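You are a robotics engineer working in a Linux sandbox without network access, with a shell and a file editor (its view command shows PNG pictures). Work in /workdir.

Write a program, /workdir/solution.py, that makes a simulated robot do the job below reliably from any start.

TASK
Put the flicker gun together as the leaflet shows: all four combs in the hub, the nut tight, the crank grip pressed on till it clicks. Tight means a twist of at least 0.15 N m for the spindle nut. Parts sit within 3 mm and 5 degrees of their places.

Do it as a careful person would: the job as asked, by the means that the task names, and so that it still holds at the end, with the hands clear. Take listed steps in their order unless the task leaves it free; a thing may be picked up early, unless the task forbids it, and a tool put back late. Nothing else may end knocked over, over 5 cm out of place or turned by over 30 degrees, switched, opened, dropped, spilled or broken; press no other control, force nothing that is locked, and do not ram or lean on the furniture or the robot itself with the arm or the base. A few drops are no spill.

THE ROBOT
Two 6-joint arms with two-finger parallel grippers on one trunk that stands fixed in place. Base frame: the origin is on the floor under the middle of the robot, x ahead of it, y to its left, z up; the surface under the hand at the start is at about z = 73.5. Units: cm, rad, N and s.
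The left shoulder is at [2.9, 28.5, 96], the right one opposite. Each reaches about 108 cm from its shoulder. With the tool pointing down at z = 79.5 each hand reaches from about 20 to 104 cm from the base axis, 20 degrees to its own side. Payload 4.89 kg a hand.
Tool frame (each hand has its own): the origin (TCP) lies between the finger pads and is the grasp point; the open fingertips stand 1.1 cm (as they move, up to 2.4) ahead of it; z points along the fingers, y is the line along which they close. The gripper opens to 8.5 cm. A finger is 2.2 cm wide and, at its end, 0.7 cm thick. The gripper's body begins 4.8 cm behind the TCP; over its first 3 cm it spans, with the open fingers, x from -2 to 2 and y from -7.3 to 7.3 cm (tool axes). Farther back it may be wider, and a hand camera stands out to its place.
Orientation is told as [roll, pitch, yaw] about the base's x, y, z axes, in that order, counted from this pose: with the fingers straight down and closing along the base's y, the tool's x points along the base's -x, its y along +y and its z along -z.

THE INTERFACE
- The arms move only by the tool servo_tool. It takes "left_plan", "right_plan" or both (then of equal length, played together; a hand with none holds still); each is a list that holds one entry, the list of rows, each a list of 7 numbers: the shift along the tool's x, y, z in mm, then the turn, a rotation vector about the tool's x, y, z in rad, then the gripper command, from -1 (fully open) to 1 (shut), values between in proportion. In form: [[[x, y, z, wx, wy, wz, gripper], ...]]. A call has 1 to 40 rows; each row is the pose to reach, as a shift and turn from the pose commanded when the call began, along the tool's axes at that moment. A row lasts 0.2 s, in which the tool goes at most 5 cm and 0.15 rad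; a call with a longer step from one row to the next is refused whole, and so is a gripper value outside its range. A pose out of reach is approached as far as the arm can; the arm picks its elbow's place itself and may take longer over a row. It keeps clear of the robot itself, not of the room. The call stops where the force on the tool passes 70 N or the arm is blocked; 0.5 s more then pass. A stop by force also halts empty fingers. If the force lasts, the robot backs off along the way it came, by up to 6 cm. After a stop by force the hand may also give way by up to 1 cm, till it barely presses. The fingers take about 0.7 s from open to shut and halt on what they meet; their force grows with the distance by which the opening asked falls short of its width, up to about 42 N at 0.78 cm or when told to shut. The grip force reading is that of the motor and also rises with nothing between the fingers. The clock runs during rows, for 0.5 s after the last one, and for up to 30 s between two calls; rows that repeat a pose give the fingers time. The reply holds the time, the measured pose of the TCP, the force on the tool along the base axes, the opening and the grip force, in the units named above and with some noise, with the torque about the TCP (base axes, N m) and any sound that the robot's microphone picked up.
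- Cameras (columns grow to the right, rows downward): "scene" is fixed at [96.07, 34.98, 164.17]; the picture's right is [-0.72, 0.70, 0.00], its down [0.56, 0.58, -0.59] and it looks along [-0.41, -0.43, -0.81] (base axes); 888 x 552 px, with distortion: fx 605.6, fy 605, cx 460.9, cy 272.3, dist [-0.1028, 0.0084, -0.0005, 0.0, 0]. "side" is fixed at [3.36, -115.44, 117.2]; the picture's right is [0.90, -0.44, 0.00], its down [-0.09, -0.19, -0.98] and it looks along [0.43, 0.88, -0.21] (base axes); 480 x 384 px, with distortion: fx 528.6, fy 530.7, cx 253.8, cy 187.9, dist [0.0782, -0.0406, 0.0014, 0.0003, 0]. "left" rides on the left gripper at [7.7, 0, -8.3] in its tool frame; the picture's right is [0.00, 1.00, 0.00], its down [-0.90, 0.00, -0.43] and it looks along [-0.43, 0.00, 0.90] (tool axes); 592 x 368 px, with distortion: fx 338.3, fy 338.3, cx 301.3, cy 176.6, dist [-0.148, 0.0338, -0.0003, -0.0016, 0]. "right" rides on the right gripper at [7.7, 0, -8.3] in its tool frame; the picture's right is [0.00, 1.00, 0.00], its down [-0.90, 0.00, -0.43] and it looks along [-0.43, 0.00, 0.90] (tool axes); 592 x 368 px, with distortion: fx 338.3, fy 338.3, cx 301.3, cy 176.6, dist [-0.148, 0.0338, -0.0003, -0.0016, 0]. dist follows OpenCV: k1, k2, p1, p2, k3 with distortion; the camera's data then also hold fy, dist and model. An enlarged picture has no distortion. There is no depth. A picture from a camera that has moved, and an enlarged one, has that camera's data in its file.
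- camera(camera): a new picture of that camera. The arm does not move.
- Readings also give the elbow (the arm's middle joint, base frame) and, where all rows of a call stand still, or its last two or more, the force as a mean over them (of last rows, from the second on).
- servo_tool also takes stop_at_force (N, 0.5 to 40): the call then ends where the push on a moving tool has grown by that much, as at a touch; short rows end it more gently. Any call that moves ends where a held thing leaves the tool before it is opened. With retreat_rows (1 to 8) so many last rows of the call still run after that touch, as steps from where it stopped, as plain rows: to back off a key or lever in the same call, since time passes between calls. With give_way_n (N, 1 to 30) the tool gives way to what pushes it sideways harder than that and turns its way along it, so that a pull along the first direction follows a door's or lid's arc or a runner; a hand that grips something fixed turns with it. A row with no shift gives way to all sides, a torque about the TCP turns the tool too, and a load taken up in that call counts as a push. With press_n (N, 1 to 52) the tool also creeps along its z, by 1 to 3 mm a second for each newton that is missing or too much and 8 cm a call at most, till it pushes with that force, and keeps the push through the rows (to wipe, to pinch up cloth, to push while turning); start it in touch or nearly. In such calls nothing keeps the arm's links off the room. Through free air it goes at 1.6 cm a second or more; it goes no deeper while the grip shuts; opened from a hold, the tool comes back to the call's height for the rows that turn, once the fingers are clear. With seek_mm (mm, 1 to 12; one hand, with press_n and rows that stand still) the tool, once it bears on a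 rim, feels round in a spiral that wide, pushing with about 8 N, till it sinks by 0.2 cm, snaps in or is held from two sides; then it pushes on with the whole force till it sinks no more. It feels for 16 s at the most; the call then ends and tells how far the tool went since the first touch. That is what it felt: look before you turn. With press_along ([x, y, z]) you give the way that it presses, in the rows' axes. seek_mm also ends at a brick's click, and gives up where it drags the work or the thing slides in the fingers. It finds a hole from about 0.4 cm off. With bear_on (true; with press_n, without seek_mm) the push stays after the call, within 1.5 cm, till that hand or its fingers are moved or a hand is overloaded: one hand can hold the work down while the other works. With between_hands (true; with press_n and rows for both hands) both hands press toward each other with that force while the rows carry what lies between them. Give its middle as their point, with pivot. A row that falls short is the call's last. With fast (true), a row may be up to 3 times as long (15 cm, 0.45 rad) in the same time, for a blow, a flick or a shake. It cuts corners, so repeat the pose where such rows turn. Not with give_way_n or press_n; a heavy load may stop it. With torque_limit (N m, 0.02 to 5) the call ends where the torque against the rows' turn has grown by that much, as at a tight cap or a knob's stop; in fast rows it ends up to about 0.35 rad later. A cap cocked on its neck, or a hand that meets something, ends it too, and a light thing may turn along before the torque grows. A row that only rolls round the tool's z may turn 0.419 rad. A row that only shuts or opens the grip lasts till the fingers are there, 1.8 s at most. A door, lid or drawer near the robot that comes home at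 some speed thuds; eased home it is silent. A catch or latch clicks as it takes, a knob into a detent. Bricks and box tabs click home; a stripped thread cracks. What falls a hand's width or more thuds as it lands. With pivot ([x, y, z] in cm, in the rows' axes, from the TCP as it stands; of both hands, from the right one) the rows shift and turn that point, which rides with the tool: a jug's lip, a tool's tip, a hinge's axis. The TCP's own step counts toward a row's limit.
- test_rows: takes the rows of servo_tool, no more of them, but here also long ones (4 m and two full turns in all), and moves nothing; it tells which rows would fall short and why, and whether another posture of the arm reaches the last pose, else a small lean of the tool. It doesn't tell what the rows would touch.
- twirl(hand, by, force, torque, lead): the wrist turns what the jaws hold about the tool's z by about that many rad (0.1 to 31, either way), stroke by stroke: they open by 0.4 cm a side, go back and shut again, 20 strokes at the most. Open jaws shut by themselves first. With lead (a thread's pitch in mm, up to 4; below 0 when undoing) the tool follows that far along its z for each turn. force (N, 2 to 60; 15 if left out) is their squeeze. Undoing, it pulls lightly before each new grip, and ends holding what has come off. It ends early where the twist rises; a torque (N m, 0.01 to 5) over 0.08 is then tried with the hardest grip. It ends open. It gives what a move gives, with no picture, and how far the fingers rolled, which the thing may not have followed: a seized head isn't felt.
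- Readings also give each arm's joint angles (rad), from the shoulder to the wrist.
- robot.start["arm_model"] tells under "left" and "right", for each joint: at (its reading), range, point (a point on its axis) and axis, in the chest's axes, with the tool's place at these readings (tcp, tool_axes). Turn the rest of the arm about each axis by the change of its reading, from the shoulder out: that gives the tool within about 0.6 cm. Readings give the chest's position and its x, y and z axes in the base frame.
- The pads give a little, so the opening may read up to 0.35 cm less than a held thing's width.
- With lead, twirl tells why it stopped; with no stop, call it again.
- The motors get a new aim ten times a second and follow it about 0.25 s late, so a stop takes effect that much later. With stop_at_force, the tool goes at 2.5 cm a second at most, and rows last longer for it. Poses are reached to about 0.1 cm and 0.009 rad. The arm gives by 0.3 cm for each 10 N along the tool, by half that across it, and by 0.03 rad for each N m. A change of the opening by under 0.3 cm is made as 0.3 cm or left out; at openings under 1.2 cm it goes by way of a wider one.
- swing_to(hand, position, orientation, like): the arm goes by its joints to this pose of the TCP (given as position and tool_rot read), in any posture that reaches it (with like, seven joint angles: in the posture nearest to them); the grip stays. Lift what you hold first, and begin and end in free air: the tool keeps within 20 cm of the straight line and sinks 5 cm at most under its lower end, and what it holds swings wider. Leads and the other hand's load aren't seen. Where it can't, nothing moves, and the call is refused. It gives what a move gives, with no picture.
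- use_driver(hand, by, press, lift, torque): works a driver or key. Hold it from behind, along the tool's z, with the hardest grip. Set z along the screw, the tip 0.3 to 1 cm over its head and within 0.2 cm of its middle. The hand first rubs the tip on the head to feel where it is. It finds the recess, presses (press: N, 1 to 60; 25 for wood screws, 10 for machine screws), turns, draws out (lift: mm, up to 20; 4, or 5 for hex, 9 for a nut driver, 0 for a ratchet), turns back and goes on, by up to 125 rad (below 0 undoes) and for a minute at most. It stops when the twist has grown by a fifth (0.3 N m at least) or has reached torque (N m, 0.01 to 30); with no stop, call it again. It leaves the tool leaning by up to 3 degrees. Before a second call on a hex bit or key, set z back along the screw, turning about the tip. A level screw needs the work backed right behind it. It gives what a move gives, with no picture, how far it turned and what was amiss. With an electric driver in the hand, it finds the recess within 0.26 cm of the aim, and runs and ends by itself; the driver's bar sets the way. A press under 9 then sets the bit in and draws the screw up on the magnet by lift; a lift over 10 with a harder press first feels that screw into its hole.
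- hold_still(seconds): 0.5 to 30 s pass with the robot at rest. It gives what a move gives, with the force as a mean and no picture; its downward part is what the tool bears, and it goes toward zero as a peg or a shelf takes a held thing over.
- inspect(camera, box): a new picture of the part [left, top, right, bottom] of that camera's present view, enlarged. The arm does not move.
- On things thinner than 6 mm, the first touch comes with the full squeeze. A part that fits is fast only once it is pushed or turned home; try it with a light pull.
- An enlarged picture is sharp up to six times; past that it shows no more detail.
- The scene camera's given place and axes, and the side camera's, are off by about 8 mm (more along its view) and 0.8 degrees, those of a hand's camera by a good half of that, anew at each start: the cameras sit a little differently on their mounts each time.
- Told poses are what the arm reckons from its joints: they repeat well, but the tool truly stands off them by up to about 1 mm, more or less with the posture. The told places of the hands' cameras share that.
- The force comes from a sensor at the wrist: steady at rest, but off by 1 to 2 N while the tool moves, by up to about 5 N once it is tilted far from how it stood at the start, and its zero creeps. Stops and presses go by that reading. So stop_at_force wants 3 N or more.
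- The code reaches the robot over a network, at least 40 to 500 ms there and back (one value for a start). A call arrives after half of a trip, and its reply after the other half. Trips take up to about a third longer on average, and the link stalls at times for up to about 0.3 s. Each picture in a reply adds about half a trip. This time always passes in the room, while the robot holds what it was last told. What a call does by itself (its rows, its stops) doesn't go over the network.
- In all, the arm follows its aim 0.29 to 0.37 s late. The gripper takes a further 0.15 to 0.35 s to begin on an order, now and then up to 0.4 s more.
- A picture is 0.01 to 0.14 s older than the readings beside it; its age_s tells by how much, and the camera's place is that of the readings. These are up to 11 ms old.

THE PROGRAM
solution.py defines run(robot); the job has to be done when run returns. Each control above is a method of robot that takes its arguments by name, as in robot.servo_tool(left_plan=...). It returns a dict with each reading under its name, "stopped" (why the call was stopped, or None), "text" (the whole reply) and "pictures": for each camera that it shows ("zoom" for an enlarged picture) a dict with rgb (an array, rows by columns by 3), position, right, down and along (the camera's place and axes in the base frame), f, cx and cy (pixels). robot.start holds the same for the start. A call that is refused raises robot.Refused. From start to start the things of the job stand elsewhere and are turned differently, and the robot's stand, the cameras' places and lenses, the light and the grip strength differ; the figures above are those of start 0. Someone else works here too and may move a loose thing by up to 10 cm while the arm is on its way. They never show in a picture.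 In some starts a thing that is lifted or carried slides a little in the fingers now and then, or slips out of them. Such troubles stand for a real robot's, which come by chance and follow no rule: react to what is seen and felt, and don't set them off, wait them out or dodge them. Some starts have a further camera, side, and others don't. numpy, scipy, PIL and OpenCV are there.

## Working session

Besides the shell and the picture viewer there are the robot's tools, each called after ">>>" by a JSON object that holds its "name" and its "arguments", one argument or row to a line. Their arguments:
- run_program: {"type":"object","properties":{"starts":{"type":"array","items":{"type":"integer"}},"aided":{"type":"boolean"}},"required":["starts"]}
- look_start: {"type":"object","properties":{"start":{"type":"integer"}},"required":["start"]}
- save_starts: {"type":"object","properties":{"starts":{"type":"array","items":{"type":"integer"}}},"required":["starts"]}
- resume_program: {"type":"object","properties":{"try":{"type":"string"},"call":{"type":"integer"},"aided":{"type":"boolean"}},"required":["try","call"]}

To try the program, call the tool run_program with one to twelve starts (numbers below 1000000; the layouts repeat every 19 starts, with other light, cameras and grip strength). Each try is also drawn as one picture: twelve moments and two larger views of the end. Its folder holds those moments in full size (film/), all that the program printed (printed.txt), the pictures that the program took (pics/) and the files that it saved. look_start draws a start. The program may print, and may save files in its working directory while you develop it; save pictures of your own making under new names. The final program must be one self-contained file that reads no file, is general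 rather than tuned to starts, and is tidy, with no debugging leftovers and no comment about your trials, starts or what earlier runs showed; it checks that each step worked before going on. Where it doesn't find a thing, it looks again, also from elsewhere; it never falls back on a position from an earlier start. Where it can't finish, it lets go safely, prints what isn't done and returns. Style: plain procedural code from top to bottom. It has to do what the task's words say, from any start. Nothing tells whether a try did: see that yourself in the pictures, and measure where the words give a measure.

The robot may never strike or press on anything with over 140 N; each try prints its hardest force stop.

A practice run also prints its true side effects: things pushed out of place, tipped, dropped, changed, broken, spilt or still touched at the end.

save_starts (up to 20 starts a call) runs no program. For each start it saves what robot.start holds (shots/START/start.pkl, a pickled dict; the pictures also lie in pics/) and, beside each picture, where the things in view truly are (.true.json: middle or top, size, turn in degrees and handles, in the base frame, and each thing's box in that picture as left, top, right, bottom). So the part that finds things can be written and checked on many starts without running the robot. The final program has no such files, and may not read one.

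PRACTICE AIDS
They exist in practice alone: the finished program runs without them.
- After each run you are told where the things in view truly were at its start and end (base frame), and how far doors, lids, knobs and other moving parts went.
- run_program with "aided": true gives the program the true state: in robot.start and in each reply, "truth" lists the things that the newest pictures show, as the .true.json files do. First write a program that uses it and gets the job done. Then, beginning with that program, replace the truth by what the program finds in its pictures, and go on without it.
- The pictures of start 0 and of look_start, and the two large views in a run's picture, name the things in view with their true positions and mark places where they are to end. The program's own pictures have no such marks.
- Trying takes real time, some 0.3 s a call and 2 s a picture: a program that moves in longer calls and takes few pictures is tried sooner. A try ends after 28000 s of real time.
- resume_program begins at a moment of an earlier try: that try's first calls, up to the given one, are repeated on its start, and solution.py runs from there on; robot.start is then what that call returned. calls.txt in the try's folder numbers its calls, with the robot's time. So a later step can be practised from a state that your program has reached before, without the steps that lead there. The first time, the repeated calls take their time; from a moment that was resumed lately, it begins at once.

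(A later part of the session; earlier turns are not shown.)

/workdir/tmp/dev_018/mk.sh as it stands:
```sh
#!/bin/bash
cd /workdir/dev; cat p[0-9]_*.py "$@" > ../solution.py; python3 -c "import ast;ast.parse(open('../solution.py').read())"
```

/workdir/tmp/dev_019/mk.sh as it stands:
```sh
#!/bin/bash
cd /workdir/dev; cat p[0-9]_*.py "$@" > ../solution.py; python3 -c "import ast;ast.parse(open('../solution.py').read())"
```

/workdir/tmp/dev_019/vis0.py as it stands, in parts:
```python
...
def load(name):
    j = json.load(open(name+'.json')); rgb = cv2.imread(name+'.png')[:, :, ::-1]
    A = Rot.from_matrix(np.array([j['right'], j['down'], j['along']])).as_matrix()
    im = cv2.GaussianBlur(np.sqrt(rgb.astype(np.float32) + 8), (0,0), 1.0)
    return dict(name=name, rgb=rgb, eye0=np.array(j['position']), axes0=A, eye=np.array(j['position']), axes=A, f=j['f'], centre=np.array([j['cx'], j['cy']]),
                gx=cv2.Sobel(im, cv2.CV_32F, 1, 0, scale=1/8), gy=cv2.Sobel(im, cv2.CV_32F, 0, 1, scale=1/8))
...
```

```bash
cd /workdir; python3 - <<'EOF'
import json,glob,collections
P=collections.defaultdict(set)
for s in range(19):
    seen={}
    for f in glob.glob(f'shots/{s}/pics/*.true.json')+glob.glob(f'shots/{s}/*.true.json'):
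        t=json.load(open(f)); t=t['things'] if isinstance(t,dict) else t
        for x in t:
            c=x.get('centre') or x.get('middle')
            P[x['name']].add((round(c[0]),round(c[1]),s))
for k,v in P.items():
    if 'comb' in k: continue
    print(k, sorted(v))
EOF
```

```text
slotted hub [(40, -10, 11), (41, -9, 3), (44, -16, 0), (46, -31, 9), (47, -7, 10), (49, -17, 1), (50, -19, 14), (50, -3, 16), (51, 6, 18), (52, -26, 12), (54, -33, 7), (54, -33, 17), (59, -12, 2), (60, -48, 8), (64, -26, 5), (66, -46, 13), (68, -24, 6), (70, -8, 4), (71, -29, 15)]
flick roller [(56, -36, 0), (56, -36, 1), (56, -36, 12), (56, -36, 16), (56, -31, 3), (56, -31, 11), (56, -21, 2), (56, -21, 17), (61, -31, 10), (61, -26, 7), (61, -21, 9), (66, -41, 14), (66, -36, 5), (66, -36, 8), (66, -31, 6), (66, -26, 13), (66, -21, 18), (71, -41, 15), (71, -21, 4)]
side cover [(66, 24, 12), (66, 26, 0), (67, 35, 17), (68, 28, 3), (69, 30, 11), (70, 22, 1), (70, 25, 14), (71, 45, 2), (72, 30, 16), (76, 29, 10), (76, 38, 7), (78, 33, 13), (79, 47, 9), (82, 32, 5), (82, 33, 6), (84, 26, 8), (84, 43, 18), (86, 36, 4), (87, 18, 15)]
crank [(43, 12, 12), (46, 12, 0), (49, 49, 2), (50, 22, 1), (50, 36, 11), (51, 49, 17), (52, 39, 9), (53, 34, 16), (55, 22, 14), (55, 23, 8), (55, 38, 3), (56, 32, 7), (56, 32, 13), (57, 36, 6), (58, 25, 10), (60, 31, 18), (66, 17, 5), (66, 36, 4), (67, 20, 15)]
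spindle nut [(33, 15, 3), (33, 21, 16), (39, 26, 7), (42, 6, 5), (46, 7, 17), (48, 19, 10), (48, 33, 1), (49, 22, 0), (49, 23, 12), (51, 6, 11), (54, 25, 2), (61, 27, 9), (62, 2, 18), (62, 13, 14), (63, 30, 13), (66, 11, 8), (66, 29, 15), (67, 29, 6), (72, 24, 4)]
crank grip [(45, -28, 2), (50, -41, 16), (52, -42, 1), (55, -46, 3), (55, -6, 7), (56, -56, 12), (57, -43, 5), (57, -22, 0), (58, -50, 14), (59, -26, 17), (59, -25, 10), (59, -7, 9), (60, -15, 8), (62, -56, 11), (63, -50, 15), (63, -33, 13), (63, -8, 18), (65, -42, 6), (68, -27, 4)]
gun drum [(64, -7, 0), (64, -7, 1), (64, -7, 12), (64, -7, 16), (64, -2, 3), (64, -2, 11), (64, 8, 2), (64, 8, 17), (69, -2, 10), (69, 3, 7), (69, 8, 9), (74, -12, 14), (74, -7, 5), (74, -7, 8), (74, -2, 6), (74, 3, 13), (74, 8, 18), (79, -12, 15), (79, 8, 4)]
flicker gun work board [(65, -4, 0), (65, -4, 1), (65, -4, 12), (65, -4, 16), (65, 1, 3), (65, 1, 11), (65, 11, 2), (65, 11, 17), (70, 1, 10), (70, 6, 7), (70, 11, 9), (75, -9, 14), (75, -4, 5), (75, 1, 6), (75, 6, 13), (75, 11, 18), (80, -9, 15), (80, 11, 4)]
```

```bash
cd /workdir; dev/mk.sh dbg.py
```

```text
(no output)
```

>>> {"name": "run_program", "arguments": {
  "starts": [73,12,6,74,75,76,77,78,79,80,81,82],
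  "aided": true
}}

```text
start 73: the program ran to its end; ended at 1215 s after 453 calls; force stops 0; side effects: none; picture: runs/023_start73/film.png
truly, at the start (base frame, cm): slotted hub middle [50.1, -3.3, 78.6], turned 81.0 degrees; spring comb middle [67.0, -26.8, 78.5], turned -90.0 degrees; spring comb middle [67.0, -38.8, 78.5], turned -90.0 degrees; spring comb middle [74.5, -26.8, 78.5], turned -90.0 degrees; spring comb middle [74.5, -38.8, 78.5], turned -90.0 degrees; flick roller middle [56.0, -36.0, 78.6], turned -90.0 degrees; side cover middle [71.9, 29.7, 76.0], turned -51.0 degrees; crank middle [53.4, 34.3, 75.5], turned 171.0 degrees; spindle nut middle [32.6, 21.0, 74.3], turned -38.0 degrees; crank grip middle [50.5, -41.1, 75.8], turned -47.0 degrees; gun drum middle [63.9, -6.6, 81.1], turned -90.0 degrees; flicker gun work board middle [65.0, -4.0, 74.9], turned -90.0 degrees
truly, at the end (base frame, cm): slotted hub middle [65.6, -4.1, 78.9], turned 89.0 degrees; spring comb middle [61.8, -4.0, 78.9], turned 179.0 degrees; spring comb middle [65.6, -7.8, 78.9], turned -91.0 degrees; spring comb middle [65.6, -0.3, 78.9], turned 89.0 degrees; spring comb middle [69.3, -4.1, 78.9], turned -1.0 degrees; flick roller middle [59.4, -0.5, 78.9], turned 14.0 degrees; side cover middle [64.0, -4.0, 84.1], turned -91.0 degrees; crank middle [68.5, -4.1, 86.1], turned -2.0 degrees; spindle nut middle [65.6, -4.0, 87.6], turned 169.0 degrees; crank grip middle [71.7, -4.2, 88.5], turned -137.0 degrees
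The flicker gun is put together.

start 12: the program ran to its end; ended at 1999 s after 891 calls; force stops 0; side effects: none; picture: runs/023_start12/film.png
truly, at the start (base frame, cm): slotted hub middle [51.6, -26.2, 78.6], turned -103.0 degrees; spring comb middle [67.0, -26.8, 78.5], turned -90.0 degrees; spring comb middle [67.0, -38.8, 78.5], turned -90.0 degrees; spring comb middle [74.5, -26.8, 78.5], turned -90.0 degrees; spring comb middle [74.5, -38.8, 78.5], turned -90.0 degrees; flick roller middle [56.0, -36.0, 78.6], turned -90.0 degrees; side cover middle [65.6, 24.3, 76.0], turned 118.0 degrees; crank middle [43.3, 12.5, 74.6], turned -112.0 degrees; spindle nut middle [49.4, 23.2, 75.2], turned -60.0 degrees; crank grip middle [55.8, -55.9, 74.9], turned 94.0 degrees; gun drum middle [63.9, -6.6, 81.1], turned -90.0 degrees; flicker gun work board middle [65.0, -4.0, 74.9], turned -90.0 degrees
truly, at the end (base frame, cm): slotted hub middle [65.7, -4.1, 78.9], turned -90.0 degrees; spring comb middle [65.8, -7.9, 78.9], turned -90.0 degrees; spring comb middle [62.0, -4.2, 78.9], turned -180.0 degrees; spring comb middle [65.7, -0.4, 78.9], turned 90.0 degrees; spring comb middle [69.5, -4.1, 78.9], turned 0.0 degrees; flick roller middle [59.6, -0.6, 78.9], turned -2.0 degrees; side cover middle [64.1, -4.2, 84.1], turned -91.0 degrees; crank middle [68.6, -4.1, 86.1], turned -1.0 degrees; spindle nut middle [65.7, -4.1, 87.6], turned 167.0 degrees; crank grip middle [71.9, -4.2, 88.5], turned 37.0 degrees
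While fitting the hub: the held part slipped from the fingers.
The flicker gun is put together.

start 6: the program ran to its end; ended at 1235 s after 477 calls; force stops 0; side effects: none; picture: runs/023_start6/film.png
truly, at the start (base frame, cm): slotted hub middle [68.1, -23.6, 78.6], turned 150.0 degrees; spring comb middle [77.0, -21.8, 78.5], turned -90.0 degrees; spring comb middle [77.0, -33.8, 78.5], turned -90.0 degrees; spring comb middle [84.5, -21.9, 78.5], turned -90.0 degrees; spring comb middle [84.5, -33.9, 78.5], turned -90.0 degrees; flick roller middle [66.0, -31.0, 78.6], turned -90.0 degrees; side cover middle [82.0, 33.1, 76.0], turned -118.0 degrees; crank middle [56.9, 35.7, 75.5], turned -168.0 degrees; spindle nut middle [66.9, 28.6, 75.2], turned -59.0 degrees; crank grip middle [65.4, -42.1, 75.8], turned 66.0 degrees; gun drum middle [73.9, -1.6, 81.1], turned -90.0 degrees; flicker gun work board middle [75.0, 1.0, 74.9], turned -90.0 degrees
truly, at the end (base frame, cm): slotted hub middle [75.6, 1.0, 78.9], turned 180.0 degrees; spring comb middle [71.8, 1.0, 78.9], turned 180.0 degrees; spring comb middle [75.6, -2.7, 78.9], turned -90.0 degrees; spring comb middle [75.7, 4.8, 78.9], turned 90.0 degrees; spring comb middle [79.4, 1.0, 78.9], turned 0.0 degrees; flick roller middle [69.5, 4.4, 78.9], turned 5.0 degrees; side cover middle [74.0, 1.1, 84.1], turned -90.0 degrees; crank middle [78.5, 1.0, 86.1], turned -1.0 degrees; spindle nut middle [75.6, 1.0, 87.6], turned 141.0 degrees; crank grip middle [81.8, 1.0, 88.5], turned 105.0 degrees
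The flicker gun is put together.

start 74: the program ran to its end; ended at 1627 s after 568 calls; force stops 0; side effects: none; picture: runs/023_start74/film.png
truly, at the start (base frame, cm): slotted hub middle [54.2, -33.1, 78.6], turned 94.0 degrees; spring comb middle [67.0, -11.8, 78.5], turned -90.0 degrees; spring comb middle [67.0, -23.8, 78.5], turned -90.0 degrees; spring comb middle [74.5, -11.8, 78.5], turned -90.0 degrees; spring comb middle [74.5, -23.8, 78.5], turned -90.0 degrees; flick roller middle [56.0, -21.0, 78.6], turned -90.0 degrees; side cover middle [67.1, 35.0, 76.0], turned 159.0 degrees; crank middle [50.6, 49.2, 75.5], turned -104.0 degrees; spindle nut middle [45.5, 6.6, 74.6], turned -63.0 degrees; crank grip middle [58.8, -25.4, 75.8], turned -51.0 degrees; gun drum middle [63.9, 8.4, 81.1], turned -90.0 degrees; flicker gun work board middle [65.0, 11.0, 74.9], turned -90.0 degrees; leaflet middle [95.1, 5.2, 86.8], turned -90.0 degrees
truly, at the end (base frame, cm): slotted hub middle [65.6, 11.2, 78.9], turned 86.0 degrees; spring comb middle [61.8, 11.4, 78.9], turned 176.0 degrees; spring comb middle [65.3, 7.4, 78.9], turned -94.0 degrees; spring comb middle [65.9, 14.9, 78.9], turned 86.0 degrees; spring comb middle [69.4, 11.0, 78.9], turned -4.0 degrees; flick roller middle [59.7, 15.0, 78.9], turned -5.0 degrees; side cover middle [63.9, 11.2, 84.1], turned -95.0 degrees; crank middle [68.5, 10.9, 86.1], turned -5.0 degrees; spindle nut middle [65.5, 11.1, 87.6], turned 165.0 degrees; crank grip middle [71.7, 10.6, 88.5], turned -134.0 degrees
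While fitting the nut: the held part slipped from the fingers.
While fitting the nut: the nut doesn't come tight: the grip shut on nothing.
The flicker gun is put together.

start 75: the program ran to its end; ended at 1532 s after 562 calls; force stops 0; side effects: none; picture: runs/023_start75/film.png
truly, at the start (base frame, cm): slotted hub middle [50.8, 6.5, 77.7], turned 89.0 degrees; spring comb middle [77.0, -11.8, 78.5], turned -90.0 degrees; spring comb middle [77.0, -23.8, 78.5], turned -90.0 degrees; spring comb middle [84.5, -11.9, 78.5], turned -90.0 degrees; spring comb middle [84.5, -23.9, 78.5], turned -90.0 degrees; flick roller middle [66.0, -21.0, 78.6], turned -90.0 degrees; side cover middle [83.6, 43.0, 76.0], turned -2.0 degrees; crank middle [59.5, 31.0, 75.5], turned -81.0 degrees; spindle nut middle [61.7, 1.8, 75.2], turned 1.0 degrees; crank grip middle [63.2, -7.9, 75.8], turned -42.0 degrees; gun drum middle [73.9, 8.4, 81.1], turned -90.0 degrees; flicker gun work board middle [75.0, 11.0, 74.9], turned -90.0 degrees
truly, at the end (base frame, cm): slotted hub middle [75.5, 11.1, 78.9], turned 90.0 degrees; spring comb middle [79.3, 11.1, 78.9], turned 0.0 degrees; spring comb middle [75.5, 14.9, 78.9], turned 90.0 degrees; spring comb middle [75.5, 7.3, 78.9], turned -90.0 degrees; spring comb middle [71.8, 11.2, 78.9], turned 180.0 degrees; flick roller middle [69.4, 14.5, 78.9], turned 1.0 degrees; side cover middle [74.0, 11.1, 84.1], turned -90.0 degrees; crank middle [78.5, 11.1, 86.1], turned 0.0 degrees; spindle nut middle [75.6, 11.1, 87.6], turned 159.0 degrees; crank grip middle [81.7, 11.1, 88.5], turned 171.0 degrees
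While fitting the hub: the hub is no longer where it was seen.
The flicker gun is put together.

start 76: the program ran to its end; ended at 1300 s after 444 calls; force stops 0; side effects: none; picture: runs/023_start76/film.png
truly, at the start (base frame, cm): slotted hub middle [44.0, -16.5, 77.7], turned 80.0 degrees; spring comb middle [67.0, -26.8, 78.5], turned -90.0 degrees; spring comb middle [67.0, -38.8, 78.5], turned -90.0 degrees; spring comb middle [74.5, -26.8, 78.5], turned -90.0 degrees; spring comb middle [74.5, -38.8, 78.5], turned -90.0 degrees; flick roller middle [56.0, -36.0, 78.6], turned -90.0 degrees; side cover middle [65.5, 26.2, 76.0], turned -113.0 degrees; crank middle [45.8, 12.3, 75.2], turned -78.0 degrees; spindle nut middle [48.6, 22.3, 75.2], turned 175.0 degrees; crank grip middle [56.8, -22.2, 75.8], turned -120.0 degrees; gun drum middle [63.9, -6.6, 81.1], turned -90.0 degrees; flicker gun work board middle [65.0, -4.0, 74.9], turned -90.0 degrees
truly, at the end (base frame, cm): slotted hub middle [65.5, -4.0, 78.9], turned 91.0 degrees; spring comb middle [65.7, -7.8, 78.9], turned -89.0 degrees; spring comb middle [61.8, -4.2, 78.9], turned -179.0 degrees; spring comb middle [65.5, -0.3, 78.9], turned 91.0 degrees; spring comb middle [69.3, -3.9, 78.9], turned 1.0 degrees; flick roller middle [59.3, -0.6, 78.9], turned 17.0 degrees; side cover middle [63.9, -4.0, 84.1], turned -90.0 degrees; crank middle [68.4, -4.0, 86.1], turned 0.0 degrees; spindle nut middle [65.5, -4.0, 87.6], turned 25.0 degrees; crank grip middle [71.7, -4.1, 88.5], turned -135.0 degrees
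The flicker gun is put together.

start 77: the program ran to its end; ended at 1126 s after 427 calls; force stops 0; side effects: none; picture: runs/023_start77/film.png
truly, at the start (base frame, cm): slotted hub middle [48.6, -16.6, 78.6], turned 53.0 degrees; spring comb middle [67.0, -26.8, 78.5], turned -90.0 degrees; spring comb middle [67.0, -38.8, 78.5], turned -90.0 degrees; spring comb middle [74.5, -26.8, 78.5], turned -90.0 degrees; spring comb middle [74.5, -38.8, 78.5], turned -90.0 degrees; flick roller middle [56.0, -36.0, 78.6], turned -90.0 degrees; side cover middle [70.4, 22.1, 76.0], turned -78.0 degrees; crank middle [50.0, 22.1, 76.3], turned 111.0 degrees; spindle nut middle [48.4, 33.0, 75.2], turned 57.0 degrees; crank grip middle [51.5, -42.3, 75.8], turned 45.0 degrees; gun drum middle [63.9, -6.6, 81.1], turned -90.0 degrees; flicker gun work board middle [65.0, -4.0, 74.9], turned -90.0 degrees
truly, at the end (base frame, cm): slotted hub middle [65.5, -4.0, 78.9], turned 90.0 degrees; spring comb middle [65.5, -7.8, 78.9], turned -90.0 degrees; spring comb middle [61.7, -4.1, 78.9], turned -180.0 degrees; spring comb middle [69.2, -4.0, 78.9], turned 0.0 degrees; spring comb middle [65.5, -0.2, 78.9], turned 90.0 degrees; flick roller middle [59.4, -0.6, 78.9], turned 15.0 degrees; side cover middle [63.8, -3.9, 84.1], turned -90.0 degrees; crank middle [68.4, -4.0, 86.1], turned -1.0 degrees; spindle nut middle [65.5, -4.0, 87.6], turned -130.0 degrees; crank grip middle [71.6, -4.0, 88.5], turned 104.0 degrees
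The flicker gun is put together.

start 78: the program ran to its end; ended at 1228 s after 447 calls; force stops 0; side effects: none; picture: runs/023_start78/film.png
truly, at the start (base frame, cm): slotted hub middle [58.7, -11.5, 78.6], turned -48.0 degrees; spring comb middle [67.0, -11.8, 78.5], turned -90.0 degrees; spring comb middle [67.0, -23.8, 78.5], turned -90.0 degrees; spring comb middle [74.5, -11.8, 78.5], turned -90.0 degrees; spring comb middle [74.5, -23.8, 78.5], turned -90.0 degrees; flick roller middle [56.0, -21.0, 78.6], turned -90.0 degrees; side cover middle [70.8, 45.0, 76.0], turned 15.0 degrees; crank middle [49.3, 49.1, 75.5], turned -139.0 degrees; spindle nut middle [54.5, 24.7, 75.2], turned -144.0 degrees; crank grip middle [45.4, -27.9, 75.2], turned -124.0 degrees; gun drum middle [63.9, 8.4, 81.1], turned -90.0 degrees; flicker gun work board middle [65.0, 11.0, 74.9], turned -90.0 degrees
truly, at the end (base frame, cm): slotted hub middle [65.6, 10.9, 78.9], turned 0.0 degrees; spring comb middle [61.9, 11.0, 78.9], turned -180.0 degrees; spring comb middle [65.6, 7.2, 78.9], turned -90.0 degrees; spring comb middle [65.6, 14.7, 78.9], turned 90.0 degrees; spring comb middle [69.4, 11.0, 78.9], turned 0.0 degrees; flick roller middle [59.5, 14.3, 78.9], turned -21.0 degrees; side cover middle [64.0, 11.0, 84.1], turned -90.0 degrees; crank middle [68.5, 10.9, 86.1], turned -1.0 degrees; spindle nut middle [65.6, 11.0, 87.6], turned 57.0 degrees; crank grip middle [71.8, 10.9, 88.5], turned 158.0 degrees
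The flicker gun is put together.

start 79: the program ran to its end; ended at 1441 s after 494 calls; force stops 0; side effects: none; picture: runs/023_start79/film.png
truly, at the start (base frame, cm): slotted hub middle [40.7, -9.2, 77.7], turned -50.0 degrees; spring comb middle [67.0, -21.8, 78.5], turned -90.0 degrees; spring comb middle [67.0, -33.8, 78.5], turned -90.0 degrees; spring comb middle [74.5, -21.8, 78.5], turned -90.0 degrees; spring comb middle [74.5, -33.8, 78.5], turned -90.0 degrees; flick roller middle [56.0, -31.0, 78.6], turned -90.0 degrees; side cover middle [68.4, 28.4, 76.0], turned -87.0 degrees; crank middle [55.2, 38.2, 75.5], turned -85.0 degrees; spindle nut middle [33.2, 14.9, 74.3], turned -22.0 degrees; crank grip middle [55.0, -45.8, 75.4], turned -169.0 degrees; gun drum middle [63.9, -1.6, 81.1], turned -90.0 degrees; flicker gun work board middle [65.0, 1.0, 74.9], turned -90.0 degrees
truly, at the end (base frame, cm): slotted hub middle [65.5, 1.0, 78.9], turned -89.0 degrees; spring comb middle [65.6, -2.7, 78.9], turned -89.0 degrees; spring comb middle [61.8, 0.9, 78.9], turned -179.0 degrees; spring comb middle [69.3, 1.1, 78.9], turned 1.0 degrees; spring comb middle [65.5, 4.8, 78.9], turned 91.0 degrees; flick roller middle [59.4, 4.4, 78.9], turned 15.0 degrees; side cover middle [63.9, 1.1, 84.1], turned -90.0 degrees; crank middle [68.5, 1.0, 86.1], turned 0.0 degrees; spindle nut middle [65.5, 1.1, 87.6], turned -178.0 degrees; crank grip middle [71.7, 1.0, 88.5], turned -140.0 degrees
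While fitting the nut: the nut is no longer where it was seen.
The flicker gun is put together.

start 80: the program ran to its end; ended at 1561 s after 585 calls; force stops 0; side effects: none; picture: runs/023_start80/film.png
truly, at the start (base frame, cm): slotted hub middle [70.4, -7.6, 78.6], turned 173.0 degrees; spring comb middle [82.0, -11.9, 78.5], turned -90.0 degrees; spring comb middle [82.0, -23.9, 78.5], turned -90.0 degrees; spring comb middle [89.5, -11.9, 78.5], turned -90.0 degrees; spring comb middle [89.5, -23.9, 78.5], turned -90.0 degrees; flick roller middle [71.0, -21.0, 78.6], turned -90.0 degrees; side cover middle [85.6, 36.2, 76.0], turned -76.0 degrees; crank middle [66.5, 35.5, 76.2], turned 31.0 degrees; spindle nut middle [72.2, 23.8, 75.2], turned -91.0 degrees; crank grip middle [67.6, -26.6, 75.8], turned -43.0 degrees; gun drum middle [78.9, 8.4, 81.1], turned -90.0 degrees; flicker gun work board middle [80.0, 11.0, 74.9], turned -90.0 degrees
truly, at the end (base frame, cm): slotted hub middle [80.5, 11.0, 78.9], turned 179.0 degrees; spring comb middle [80.6, 14.8, 78.9], turned 89.0 degrees; spring comb middle [84.3, 10.9, 78.9], turned -1.0 degrees; spring comb middle [80.4, 7.3, 78.9], turned -91.0 degrees; spring comb middle [76.7, 11.2, 78.9], turned 179.0 degrees; flick roller middle [74.4, 14.4, 78.9], turned -2.0 degrees; side cover middle [78.9, 11.0, 84.1], turned -90.0 degrees; crank middle [83.4, 11.0, 86.1], turned 0.0 degrees; spindle nut middle [80.5, 11.0, 87.6], turned 178.0 degrees; crank grip middle [86.7, 11.0, 88.5], turned 96.0 degrees
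While fitting the hub: the hub is no longer where it was seen.
The flicker gun is put together.

start 81: the program ran to its end; ended at 1201 s after 447 calls; force stops 0; side effects: none; picture: runs/023_start81/film.png
truly, at the start (base frame, cm): slotted hub middle [63.5, -25.7, 78.6], turned 149.0 degrees; spring comb middle [77.0, -26.8, 78.5], turned -90.0 degrees; spring comb middle [77.0, -38.8, 78.5], turned -90.0 degrees; spring comb middle [84.5, -26.9, 78.5], turned -90.0 degrees; spring comb middle [84.5, -38.9, 78.5], turned -90.0 degrees; flick roller middle [66.0, -36.0, 78.6], turned -90.0 degrees; side cover middle [82.2, 32.3, 75.9], turned 151.0 degrees; crank middle [65.7, 16.6, 75.5], turned 72.0 degrees; spindle nut middle [41.8, 5.9, 74.3], turned -129.0 degrees; crank grip middle [57.2, -42.6, 75.7], turned 124.0 degrees; gun drum middle [73.9, -6.6, 81.1], turned -90.0 degrees; flicker gun work board middle [75.0, -4.0, 74.9], turned -90.0 degrees
truly, at the end (base frame, cm): slotted hub middle [75.6, -4.0, 78.9], turned 178.0 degrees; spring comb middle [75.4, -7.7, 78.9], turned -92.0 degrees; spring comb middle [71.8, -3.8, 78.9], turned 178.0 degrees; spring comb middle [79.4, -4.1, 78.9], turned -2.0 degrees; spring comb middle [75.7, -0.2, 78.9], turned 88.0 degrees; flick roller middle [69.5, -0.5, 78.9], turned 15.0 degrees; side cover middle [74.0, -3.9, 84.1], turned -91.0 degrees; crank middle [78.5, -4.0, 86.1], turned -1.0 degrees; spindle nut middle [75.6, -4.0, 87.6], turned 105.0 degrees; crank grip middle [81.7, -4.1, 88.5], turned 102.0 degrees
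The flicker gun is put together.

start 82: the program ran to its end; ended at 1150 s after 430 calls; force stops 0; side effects: none; picture: runs/023_start82/film.png
truly, at the start (base frame, cm): slotted hub middle [68.1, -23.6, 78.6], turned 150.0 degrees; spring comb middle [77.0, -21.8, 78.5], turned -90.0 degrees; spring comb middle [77.0, -33.8, 78.5], turned -90.0 degrees; spring comb middle [84.5, -21.9, 78.5], turned -90.0 degrees; spring comb middle [84.5, -33.9, 78.5], turned -90.0 degrees; flick roller middle [66.0, -31.0, 78.6], turned -90.0 degrees; side cover middle [82.0, 33.1, 76.0], turned -118.0 degrees; crank middle [56.9, 35.7, 75.5], turned -168.0 degrees; spindle nut middle [66.9, 28.6, 75.2], turned -59.0 degrees; crank grip middle [65.4, -42.1, 75.8], turned 66.0 degrees; gun drum middle [73.9, -1.6, 81.1], turned -90.0 degrees; flicker gun work board middle [75.0, 1.0, 74.9], turned -90.0 degrees
truly, at the end (base frame, cm): slotted hub middle [75.2, 1.0, 78.9], turned 180.0 degrees; spring comb middle [75.3, 4.8, 78.9], turned 90.0 degrees; spring comb middle [71.4, 1.0, 78.9], turned 180.0 degrees; spring comb middle [79.0, 1.0, 78.9], turned 0.0 degrees; spring comb middle [75.2, -2.7, 78.9], turned -90.0 degrees; flick roller middle [69.1, 4.4, 78.9], turned 0.0 degrees; side cover middle [73.6, 1.0, 84.1], turned -90.0 degrees; crank middle [78.2, 1.0, 86.1], turned -1.0 degrees; spindle nut middle [75.2, 1.0, 87.6], turned 145.0 degrees; crank grip middle [81.4, 0.9, 88.5], turned 103.0 degrees
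The flicker gun is put together.
```

```bash
cd /workdir; cat tmp/peck.py | head -30; for p in hub comb roller cover crank nut grip; do echo $p; python3 tmp/peck.py $p runs/023_* | cut -c1-150 | head -50 | awk '{print}' | tr '\n' '|' | cut -c1-1500; echo; done; grep -h calibrated runs/023_*/log.txt | cut -c1-150
```

```text
import sys,re
name=sys.argv[1]
for d in sys.argv[2:]:
    L=open(d+'/log.txt').read().split('== '+name)[1].split('] == ')[0].splitlines(); seq=[]; hold=''; meas=''
    for l in L:
        m=re.search(r'lower (\w+) \[(\S+) (\S+) (\S+)\] lean (\S+) (\S+) head (\S+)',l)
        if m: seq.append([float(m[k]) for k in (2,3,4,7)])
        if 'hold q' in l: hold=l[l.index('hold q')+5:l.index(' w ')]
        if 'plan' in l: g=l[l.index('grasp'):l.index('| pick')]
        if 'measured '+name in l: meas=l[l.index(' q '):][:58]
    print(d[-2:],len(seq),'first',seq[0],'last',seq[-1],'|',hold,'|',meas[8:], '|',g[-12:])
hub
12 1 first [0.01, -0.02, -0.0, 0.0] last [0.01, -0.02, -0.0, 0.0] | q 0.83 [0.05 -0.02 -0.06] lean -0.1 0.3 head -0.2 | [-0.02 0.01 -0.01] lean -0.0 -|t6 1 first [0.01, 0.04, -0.03, -0.1] last [0.01, 0.04, -0.03, -0.1] | q 0.82 [-0.02 0.02 -0.06] lean -0.2 -0.1 head -5.6 | [0.02 0.01 -0.02] lean -0.2|73 1 first [0.07, -0.01, -0.06, -0.2] last [0.07, -0.01, -0.06, -0.2] | q 0.81 [0.06 0.07 -0.04] lean 0.1 -0.3 head 0.3 | [0.05 0.00 -0.00] lean 0.1 -|74 1 first [-0.03, 0.01, 0.0, -0.0] last [-0.03, 0.01, 0.0, -0.0] | q 0.79 [0.01 0.02 -0.04] lean 0.0 0.1 head 0.5 | [0.03 0.01 -0.00] lean 0.1 -0.1 h|75 1 first [0.04, -0.03, -0.05, -0.2] last [0.04, -0.03, -0.05, -0.2] | q 0.81 [0.07 -0.02 -0.07] lean -0.1 -0.2 head 0.3 | [0.00 -0.03 -0.03] lean -0|76 1 first [-0.03, -0.05, -0.0, 0.1] last [-0.03, -0.05, -0.0, 0.1] | q 0.84 [-0.01 -0.01 0.05] lean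 -0.0 -0.2 head 0.0 | [0.05 -0.01 -0.02] lean 0.0 |77 1 first [0.04, -0.0, -0.07, -0.1] last [0.04, -0.0, -0.07, -0.1] | q 0.86 [0.04 -0.02 -0.06] lean -0.0 0.0 head 0.0 | [0.02 0.02 0.00] lean 0.1 -0.|78 1 first [0.07, -0.06, -0.12, 0.3] last [0.07, -0.06, -0.12, 0.3] | q 0.85 [-0.00 0.00 -0.04] lean -0.1 -0.1 head 0.3 | [0.05 -0.01 0.01] lean 0.2 -|79 1 first [0.02, 0.03, -0.07, 0.2] last [0.02, 0.03, -0.07, 0.2] | q 0.82 [0.05 0.06 -0.08] lean -0.1 -0.1 head 0.1 | [0.01 0.02 -0.00] lean -0.0 -0.|80 1 first [0.0, -0.03, -0.1, -0.2] last [0.0, -0.03, -0.1, -0.2] | q 0.79 [0.06 -0.02 -0.05] lean -0.0 -0.2 head 0.1 | [0.04 0.03 -0.00] lea

comb
12 1 first [0.02, 0.04, -0.09, -0.4] last [0.02, 0.04, -0.09, -0.4] | q 0.77 [0.02 0.22 -0.11] lean 0.5 -0.2 head -0.0 | [-0.03 0.02 0.00] lean -0.1 0|t6 1 first [0.04, 0.03, -0.34, -0.3] last [0.04, 0.03, -0.34, -0.3] | q 0.63 [0.35 -0.03 -0.76] lean -0.1 -3.1 head 0.1 | [-0.01 -0.02 0.00] lean 0.2 |73 1 first [-0.02, -0.01, 0.02, 0.0] last [-0.02, -0.01, 0.02, 0.0] | q 0.71 [0.11 0.04 0.08] lean 0.1 -0.9 head 0.0 | [-0.02 0.00 0.01] lean 0.1 0.4 |74 1 first [0.06, -0.02, -0.18, -0.1] last [0.06, -0.02, -0.18, -0.1] | q 0.71 [0.53 0.05 -0.94] lean 0.1 -4.3 head 0.0 | [-0.01 -0.02 0.00] lean 0.0 |75 1 first [0.01, -0.01, -0.09, 0.0] last [0.01, -0.01, -0.09, 0.0] | q 0.66 [0.03 -0.11 -0.14] lean -0.3 -0.3 head -0.0 | [-0.00 0.09 -0.01] lean 0.5|76 1 first [0.01, 0.05, -0.08, -0.0] last [0.01, 0.05, -0.08, -0.0] | q 0.68 [0.03 -0.02 -0.06] lean -0.1 -0.3 head 0.0 | [-0.03 0.06 0.02] lean 0.2 0|77 1 first [-0.03, -0.03, -0.1, -0.1] last [-0.03, -0.03, -0.1, -0.1] | q 0.82 [0.06 0.08 -0.07] lean 0.2 -0.5 head -0.1 | [-0.01 0.00 0.02] lean -0.2|78 1 first [-0.07, 0.05, -0.07, 0.2] last [-0.07, 0.05, -0.07, 0.2] | q 0.78 [0.05 -0.01 -0.10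] lean -0.1 -0.4 head -0.0 | [-0.01 0.02 0.00] lean 0.3 |79 1 first [-0.04, 0.04, -0.06, -0.1] last [-0.04, 0.04, -0.06, -0.1] | q 0.74 [0.09 0.09 -0.09] lean -0.0 -0.7 head -0.0 | [-0.02 0.01 0.01] lean -0.|80 1 first [0.05, 0.02, -0.19, -0.1] last [0.05, 0.02, -0.19, -0.1] | q 0.77 [0.05 0.07 -0.12] lean 0.3 -0.4 head -0.0 | [-0.02 0.07 -0.00] l

roller
12 1 first [-0.0, 0.02, -0.08, -0.1] last [-0.0, 0.02, -0.08, -0.1] | q 0.71 [0.01 0.04 -0.15] lean -0.5 0.5 head -0.0 | [-0.02 -0.02 0.00] lean -0.2 |t6 1 first [-0.01, -0.03, -0.03, -0.2] last [-0.01, -0.03, -0.03, -0.2] | q 0.68 [-0.01 -0.00 -0.07] lean 0.1 0.0 head -0.0 | [0.01 -0.02 -0.00] lean |73 1 first [-0.04, 0.03, -0.09, -0.3] last [-0.04, 0.03, -0.09, -0.3] | q 0.59 [0.11 -0.05 -0.16] lean -0.6 0.1 head 0.0 | [0.01 0.02 0.00] lean 0.1 -|74 1 first [0.03, 0.01, -0.06, -0.2] last [0.03, 0.01, -0.06, -0.2] | q 0.65 [-0.00 0.01 -0.01] lean -0.1 -0.0 head 0.0 | [0.00 -0.01 0.01] lean 0.1 -|75 1 first [0.03, 0.06, -0.06, -0.3] last [0.03, 0.06, -0.06, -0.3] | q 0.75 [0.06 -0.01 -0.10] lean 0.3 0.1 head -0.0 | [0.01 -0.00 0.00] lean -0.2 -|76 1 first [0.04, -0.06, 0.03, -0.2] last [0.04, -0.06, 0.03, -0.2] | q 0.62 [0.01 -0.01 0.00] lean -0.1 -0.0 head -0.0 | [-0.03 0.01 -0.01] lean -0.0|77 1 first [0.04, -0.01, -0.02, -0.0] last [0.04, -0.01, -0.02, -0.0] | q 0.65 [0.07 -0.03 -0.05] lean -0.4 -0.2 head 0.0 | [0.02 -0.01 0.00] lean 0.1|78 1 first [0.06, 0.03, -0.17, -0.1] last [0.06, 0.03, -0.17, -0.1] | q 0.64 [-0.03 -0.05 -0.14] lean -0.1 0.3 head -0.0 | [0.01 -0.01 -0.01] lean 0.2|79 1 first [0.02, -0.01, -0.05, -0.2] last [0.02, -0.01, -0.05, -0.2] | q 0.65 [-0.02 0.00 -0.05] lean -0.5 0.2 head 0.0 | [0.00 0.01 0.00] lean 0.1 -|80 1 first [0.05, -0.03, -0.05, 0.0] last [0.05, -0.03, -0.05, 0.0] | q 0.72 [-0.04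 -0.01 -0.01] lean -0.4 0.3 head 0.0 | [0.00 -0.03 -0.00] 

cover
12 1 first [0.04, -0.06, 0.22, -0.0] last [0.04, -0.06, 0.22, -0.0] | q 0.83 [-0.00 0.00 -0.07] lean 0.0 0.1 head -0.2 | [0.00 -0.01 -0.00] lean -0.3 |t6 1 first [0.03, 0.0, 0.01, 0.0] last [0.03, 0.0, 0.01, 0.0] | q 0.80 [0.03 -0.07 -0.02] lean 0.0 0.0 head 0.2 | [0.00 0.01 0.00] lean 0.1 0.2 head -|73 1 first [0.1, 0.04, -0.06, 0.1] last [0.1, 0.04, -0.06, 0.1] | q 0.83 [0.03 0.00 -0.02] lean -0.2 -0.0 head 0.1 | [0.01 0.01 -0.00] lean 0.0 -0.1 h|74 1 first [-0.03, 0.01, -0.05, -0.0] last [-0.03, 0.01, -0.05, -0.0] | q 0.87 [0.02 -0.01 -0.05] lean -0.1 0.1 head 0.2 | [-0.01 -0.01 -0.00] lean -0|75 1 first [0.0, 0.03, 0.23, -0.1] last [0.0, 0.03, 0.23, -0.1] | q 0.85 [-0.00 -0.01 -0.05] lean -0.1 0.2 head -0.1 | [-0.00 0.00 -0.00] lean 0.1 0.0|76 1 first [-0.0, 0.03, -0.03, -0.2] last [-0.0, 0.03, -0.03, -0.2] | q 0.89 [-0.03 -0.01 -0.05] lean -0.2 0.1 head -0.0 | [0.01 0.01 -0.01] lean 0.0 |77 1 first [-0.0, 0.05, -0.08, -0.2] last [-0.0, 0.05, -0.08, -0.2] | q 0.82 [0.01 0.01 -0.05] lean -0.0 -0.0 head 0.1 | [-0.00 -0.00 -0.00] lean 0.1 |78 1 first [0.0, -0.05, -0.02, 0.0] last [0.0, -0.05, -0.02, 0.0] | q 0.83 [-0.02 -0.02 -0.02] lean -0.2 -0.1 head 0.2 | [0.00 0.00 -0.00] lean -0.1 0|79 1 first [0.02, 0.01, -0.08, 0.1] last [0.02, 0.01, -0.08, 0.1] | q 0.76 [-0.00 0.00 0.00] lean 0.1 -0.1 head 0.1 | [-0.00 0.00 0.00] lean 0.1 0.0 h|80 1 first [0.06, -0.02, -0.09, -0.1] last [0.06, -0.02, -0.09, -0.1] | q 0.90 [-0.01 0.01 0.01] lean 0.0 0.0 head -0.0 | [0.00 0.01 -0.00] l

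crank
12 1 first [0.02, 0.05, 0.0, 0.2] last [0.02, 0.05, 0.0, 0.2] | q 0.52 [-0.00 -0.01 0.02] lean -0.1 0.6 head 0.0 | [-0.02 0.08 0.04] lean 0.1 1.2 head|t6 1 first [-0.05, 0.02, -0.08, -0.0] last [-0.05, 0.02, -0.08, -0.0] | q 0.73 [-0.02 0.08 -0.10] lean 0.0 -0.3 head 0.5 | [-0.01 -0.03 0.03] lean 0.4|73 1 first [-0.05, -0.06, -0.02, 0.1] last [-0.05, -0.06, -0.02, 0.1] | q 0.72 [0.00 -0.02 -0.07] lean -0.0 -0.3 head -0.4 | [-0.07 -0.04 0.05] lean -|74 1 first [0.05, 0.03, -0.0, 0.0] last [0.05, 0.03, -0.0, 0.0] | q 0.58 [-0.00 -0.01 -0.09] lean -0.2 0.0 head -0.1 | [0.04 0.04 0.03] lean 0.1 0.7 h|75 1 first [-0.0, -0.04, -0.04, -0.1] last [-0.0, -0.04, -0.04, -0.1] | q 0.55 [0.02 0.01 -0.02] lean -0.2 -0.3 head -0.2 | [-0.02 -0.01 0.06] lean -0|76 2 first [-0.02, -0.0, 1.44, 0.0] last [-0.05, -0.01, -0.04, 0.0] | q 0.63 [0.01 -0.02 -0.07] lean -0.1 -0.5 head 0.4 | [-0.03 -0.07 0.06] lean 0.1 |77 1 first [-0.01, -0.06, 0.03, 0.0] last [-0.01, -0.06, 0.03, 0.0] | q 0.58 [-0.02 0.00 -0.01] lean -0.1 0.9 head 0.5 | [-0.01 -0.04 0.07] lean 0.1 1|78 1 first [0.03, -0.0, -0.04, 0.2] last [0.03, -0.0, -0.04, 0.2] | q 0.65 [-0.03 0.02 -0.07] lean -0.1 -0.1 head 0.5 | [-0.01 -0.03 0.02] lean 0.1 1.|79 2 first [0.01, -0.02, 1.49, 0.0] last [-0.0, -0.02, 0.04, 0.0] | q 0.54 [-0.00 0.01 0.00] lean -0.1 -0.2 head -0.2 | [-0.02 -0.05 0.08] lean 0.1 1.|80 1 first [-0.01, 0.01, -0.01, -0.2] last [-0.01, 0.01, -0.01, -0.2] | q 0.74 [-0.05 0.02 -0.13] lean 0.1 -0.2 head -1.0 | [-0.05 0.02 0.08]

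nut
12 1 first [-0.0, 0.1, 0.6, -0.1] last [-0.0, 0.1, 0.6, -0.1] | q 0.56 [-0.00 0.03 -0.04] lean 0.5 0.6 head 0.0 | [0.01 0.04 -0.02] lean -0.4 0.1 head|t6 1 first [0.02, -0.05, 0.56, -0.0] last [0.02, -0.05, 0.56, -0.0] | q 0.69 [0.06 -0.02 -0.08] lean -0.6 0.0 head 0.0 | [0.01 -0.03 -0.02] lean -0.0 |73 1 first [0.02, 0.01, 0.57, 0.1] last [0.02, 0.01, 0.57, 0.1] | q 0.63 [0.02 -0.03 -0.00] lean -0.2 -0.8 head 0.0 | [-0.04 0.01 -0.02] lean -0.1 -0.|74 2 first [-0.01, 0.0, 0.66, -0.1] last [0.01, -0.02, 0.03, 0.0] | q 0.73 [-0.16 0.09 -0.35] lean 0.7 1.2 head 0.0 | [0.03 0.01 -0.02] lean 0.0 0.2 h|75 1 first [0.01, 0.04, 0.62, 0.1] last [0.01, 0.04, 0.62, 0.1] | q 0.70 [-0.02 -0.00 -0.04] lean -0.2 0.3 head -0.0 | [-0.00 -0.03 0.01] lean -0.1 -0|76 1 first [-0.05, -0.02, 0.67, 0.0] last [-0.05, -0.02, 0.67, 0.0] | q 0.67 [-0.02 0.00 -0.07] lean -0.2 0.1 head 0.0 | [-0.02 -0.03 -0.00] lean 0.0 |77 1 first [-0.02, -0.01, 0.62, 0.1] last [-0.02, -0.01, 0.62, 0.1] | q 0.72 [0.07 0.04 -0.08] lean -0.0 -0.8 head -0.0 | [0.01 -0.02 -0.02] lean -0.1|78 1 first [0.03, 0.04, 0.65, -0.1] last [0.03, 0.04, 0.65, -0.1] | q 0.66 [-0.01 -0.02 -0.02] lean 0.1 0.3 head -0.0 | [0.01 0.01 -0.03] lean -0.4 0.|79 1 first [0.02, -0.01, 0.69, 0.1] last [0.02, -0.01, 0.69, 0.1] | q 0.62 [-0.02 0.01 0.07] lean -0.2 0.0 head 0.0 | [-0.00 -0.01 0.01] lean -0.2 0.1|80 1 first [0.02, 0.04, 0.67, 0.2] last [0.02, 0.04, 0.67, 0.2] | q 0.70 [0.01 0.03 -0.03] lean 0.3 0.2 head 0.0 | [-0.02 -0.01 0.02] lean -0

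grip
12 14 first [-0.08, -0.05, 1.03, 0.0] last [0.21, -0.08, -0.03, 0.1] | q 0.86 [0.32 0.13 -0.08] lean 0.4 -2.2 head -0.0 | [0.00 -0.01 -0.00] lean -0.3|t6 1 first [0.0, -0.01, 0.14, 0.3] last [0.0, -0.01, 0.14, 0.3] | q 0.82 [0.02 -0.02 -0.04] lean 0.0 -0.3 head -0.0 | [0.01 0.00 -0.01] lean -0.2 -0.2|73 1 first [0.02, -0.08, 0.09, 0.0] last [0.02, -0.08, 0.09, 0.0] | q 0.74 [0.03 -0.03 0.03] lean 0.1 0.0 head -0.0 | [0.01 0.01 -0.00] lean 0.1 -0.1 |74 1 first [0.04, 0.0, 0.17, 0.0] last [0.04, 0.0, 0.17, 0.0] | q 0.85 [0.08 -0.03 0.03] lean -0.1 -0.7 head 0.0 | [-0.01 -0.00 0.00] lean 0.1 0.0 hea|75 1 first [-0.07, -0.02, 0.13, -0.1] last [-0.07, -0.02, 0.13, -0.1] | q 0.78 [-0.03 0.06 0.03] lean -0.0 0.8 head -0.0 | [0.03 -0.01 -0.01] lean -0.|76 1 first [-0.04, -0.02, 0.21, -0.1] last [-0.04, -0.02, 0.21, -0.1] | q 0.87 [0.01 -0.02 0.08] lean 0.0 -0.2 head 0.0 | [0.01 0.01 0.00] lean 0.0 -0|77 1 first [0.05, -0.02, 0.11, -0.3] last [0.05, -0.02, 0.11, -0.3] | q 0.80 [0.10 0.01 -0.07] lean -0.1 -0.2 head 0.0 | [0.00 -0.01 0.00] lean -0.0 -|78 2 first [-0.04, -0.01, 0.96, 0.1] last [-0.02, -0.02, 0.14, -0.0] | q 0.86 [0.03 -0.01 -0.03] lean -0.0 -0.4 head -0.0 | [0.02 0.01 0.00] lean -0.0|79 1 first [0.02, -0.03, 0.1, 0.3] last [0.02, -0.03, 0.1, 0.3] | q 0.88 [0.00 -0.06 -0.08] lean 0.0 0.1 head -0.0 | [0.01 0.00 -0.00] lean -0.4 -0.1 |80 1 first [0.05, -0.03, 0.08, 0.0] last [0.05, -0.03, 0.08, 0.0] | q 0.83 [-0.04 0.02 0.00] lean -0.1 0.7 head 0.0 | [0.03 0.01 -0.01] lean 

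[67|40|c32] calibrated left [-0.21  0.57  0.26] [-0.09 -0.36 -0.1 ] drum [65.50 -3.98 74.33] lean -0.0 0.0 head 0.2 [([63.9, -6.6, 81.1], -90.0, 0)]
[96|55|c42] calibrated right [ 0.16  0.52 -1.03] [-0.02  0.06  1.45] drum [65.50 -4.11 74.32] lean 0.0 0.0 head -1.7 [([63.9, -6.6, 81.1], -90.0, 0)]
[58|36|c31] calibrated left [-0.25  0.01 -1.08] [-0.26  0.12 -1.28] drum [75.49 1.05 74.43] lean 0.0 0.0 head 1.1 [([73.9, -1.6, 81.1], -90.0, 0)]
[91|53|c42] calibrated right [-0.02  0.23  0.67] [-0.25  0.6  -0.26] drum [75.48 0.99 74.32] lean -0.0 0.0 head 0.5 [([73.9, -1.6, 81.1], -90.0, 0)]
[58|36|c31] calibrated left [ 0.26 -0.16 -0.98] [0.04 0.07 0.85] drum [65.50 -4.00 74.30] lean 0.0 -0.0 head -0.4 [([63.9, -6.6, 81.1], -90.0, 0)]
[89|53|c42] calibrated right [-0.09 -0.28 -0.17] [ 0.13 -0.07  0.03] drum [65.44 -3.94 74.31] lean 0.0 0.0 head -0.3 [([63.9, -6.6, 81.1], -90.0, 0)]
[64|38|c31] calibrated left [-0.34  0.06 -0.22] [-0.21  0.45 -0.52] drum [65.49 11.02 74.46] lean -0.0 0.0 head 0.6 [([63.9, 8.4, 81.1], -90.0, 0)]
[102|57|c43] calibrated right [ 0.53 -0.32 -0.63] [-0.58 -0.19  0.57] drum [65.47 10.99 74.35] lean -0.0 0.0 head -0.4 [([63.9, 8.4, 81.1], -90.0, 0)]
[59|36|c31] calibrated left [-0.47  0.39  0.23] [ 0.1  -0.33 -0.01] drum [75.52 10.98 74.40] lean -0.0 -0.0 head 0.1 [([73.9, 8.4, 81.1], -90.0, 0)]
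[94|55|c42] calibrated right [-0.38 -0.26  0.2 ] [ 0.15  0.22 -0.37] drum [75.50 10.97 74.47] lean -0.0 0.0 head 0.8 [([73.9, 8.4, 81.1], -90.0, 0)]
[66|39|c31] calibrated left [-0.2   0.22 -0.26] [ 0.11  0.42 -0.17] drum [65.51 -3.98 74.34] lean 0.0 0.0 head 0.6 [([63.9, -6.6, 81.1], -90.0, 0)]
[101|57|c42] calibrated right [0.36 0.19 0.82] [ 0.05 -0.53  0.13] drum [65.49 -4.00 74.47] lean -0.0 0.0 head 0.3 [([63.9, -6.6, 81.1], -90.0, 0)]
[58|35|c32] calibrated left [-0.2   0.23  0.59] [-0.1   0.05  0.27] drum [65.48 -4.04 74.39] lean -0.0 -0.0 head -0.2 [([63.9, -6.6, 81.1], -90.0, 0)]
[86|50|c42] calibrated right [ 0.2  -0.47  0.29] [-0.08 -0.37  1.01] drum [65.54 -4.06 74.36] lean -0.0 -0.0 head -0.6 [([63.9, -6.6, 81.1], -90.0, 0)
[61|37|c31] calibrated left [ 0.17 -0.78  0.42] [0.06 0.34 0.25] drum [65.48 11.01 74.42] lean -0.0 0.0 head 0.4 [([63.9, 8.4, 81.1], -90.0, 0)]
[97|56|c43] calibrated right [-0.12 -0.23 -0.62] [-0.12  0.67 -0.31] drum [65.59 11.04 74.37] lean -0.0 0.0 head 0.5 [([63.9, 8.4, 81.1], -90.0, 0)]
[67|39|c31] calibrated left [0.07 0.14 1.34] [ 0.15  0.22 -0.07] drum [65.52 1.02 74.51] lean -0.0 0.0 head 0.3 [([63.9, -1.6, 81.1], -90.0, 0)]
[102|56|c42] calibrated right [ 0.6  -0.02  0.26] [-0.38 -0.31  0.58] drum [65.50 0.97 74.25] lean -0.0 -0.0 head -0.6 [([63.9, -1.6, 81.1], -90.0, 0)
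[58|35|c31] calibrated left [-0.15  0.02 -0.12] [-0.11 -0.24 -0.31] drum [80.54 11.02 74.35] lean -0.0 -0.0 head 0.1 [([78.9, 8.4, 81.1], -90.0, 0)]
[97|55|c43] calibrated right [ 0.09 -0.04 -0.06] [ 0.06 -0.64  0.8 ] drum [80.48 11.03 74.48] lean 0.0 -0.0 head -0.6 [([78.9, 8.4, 81.1], -90.0, 0)]
[57|35|c31] calibrated left [-0.22  0.2  -0.07] [-0.34  0.01  0.35] drum [75.48 -4.03 74.45] lean -0.0 -0.0 head -0.3 [([73.9, -6.6, 81.1], -90.0, 0)]
[89|51|c42] calibrated right [-0.1  -0.05  0.79] [-0.23  0.    0.34] drum [75.44 -3.98 74.27] lean -0.0 -0.0 head 0.1 [([73.9, -6.6, 81.1], -90.0, 0)]
[59|35|c32] calibrated left [ 0.03 -0.24  0.09] [ 0.16  0.73 -0.33] drum [75.50 1.08 74.38] lean -0.0 0.0 head 0.6 [([73.9, -1.6, 81.1], -90.0, 0)]
[87|49|c42] calibrated right [ 0.25 -0.21  0.16] [-0.26 -0.06  0.9 ] drum [75.41 1.01 74.34] lean -0.0 0.0 head -0.1 [([73.9, -1.6, 81.1], -90.0, 0)]
```

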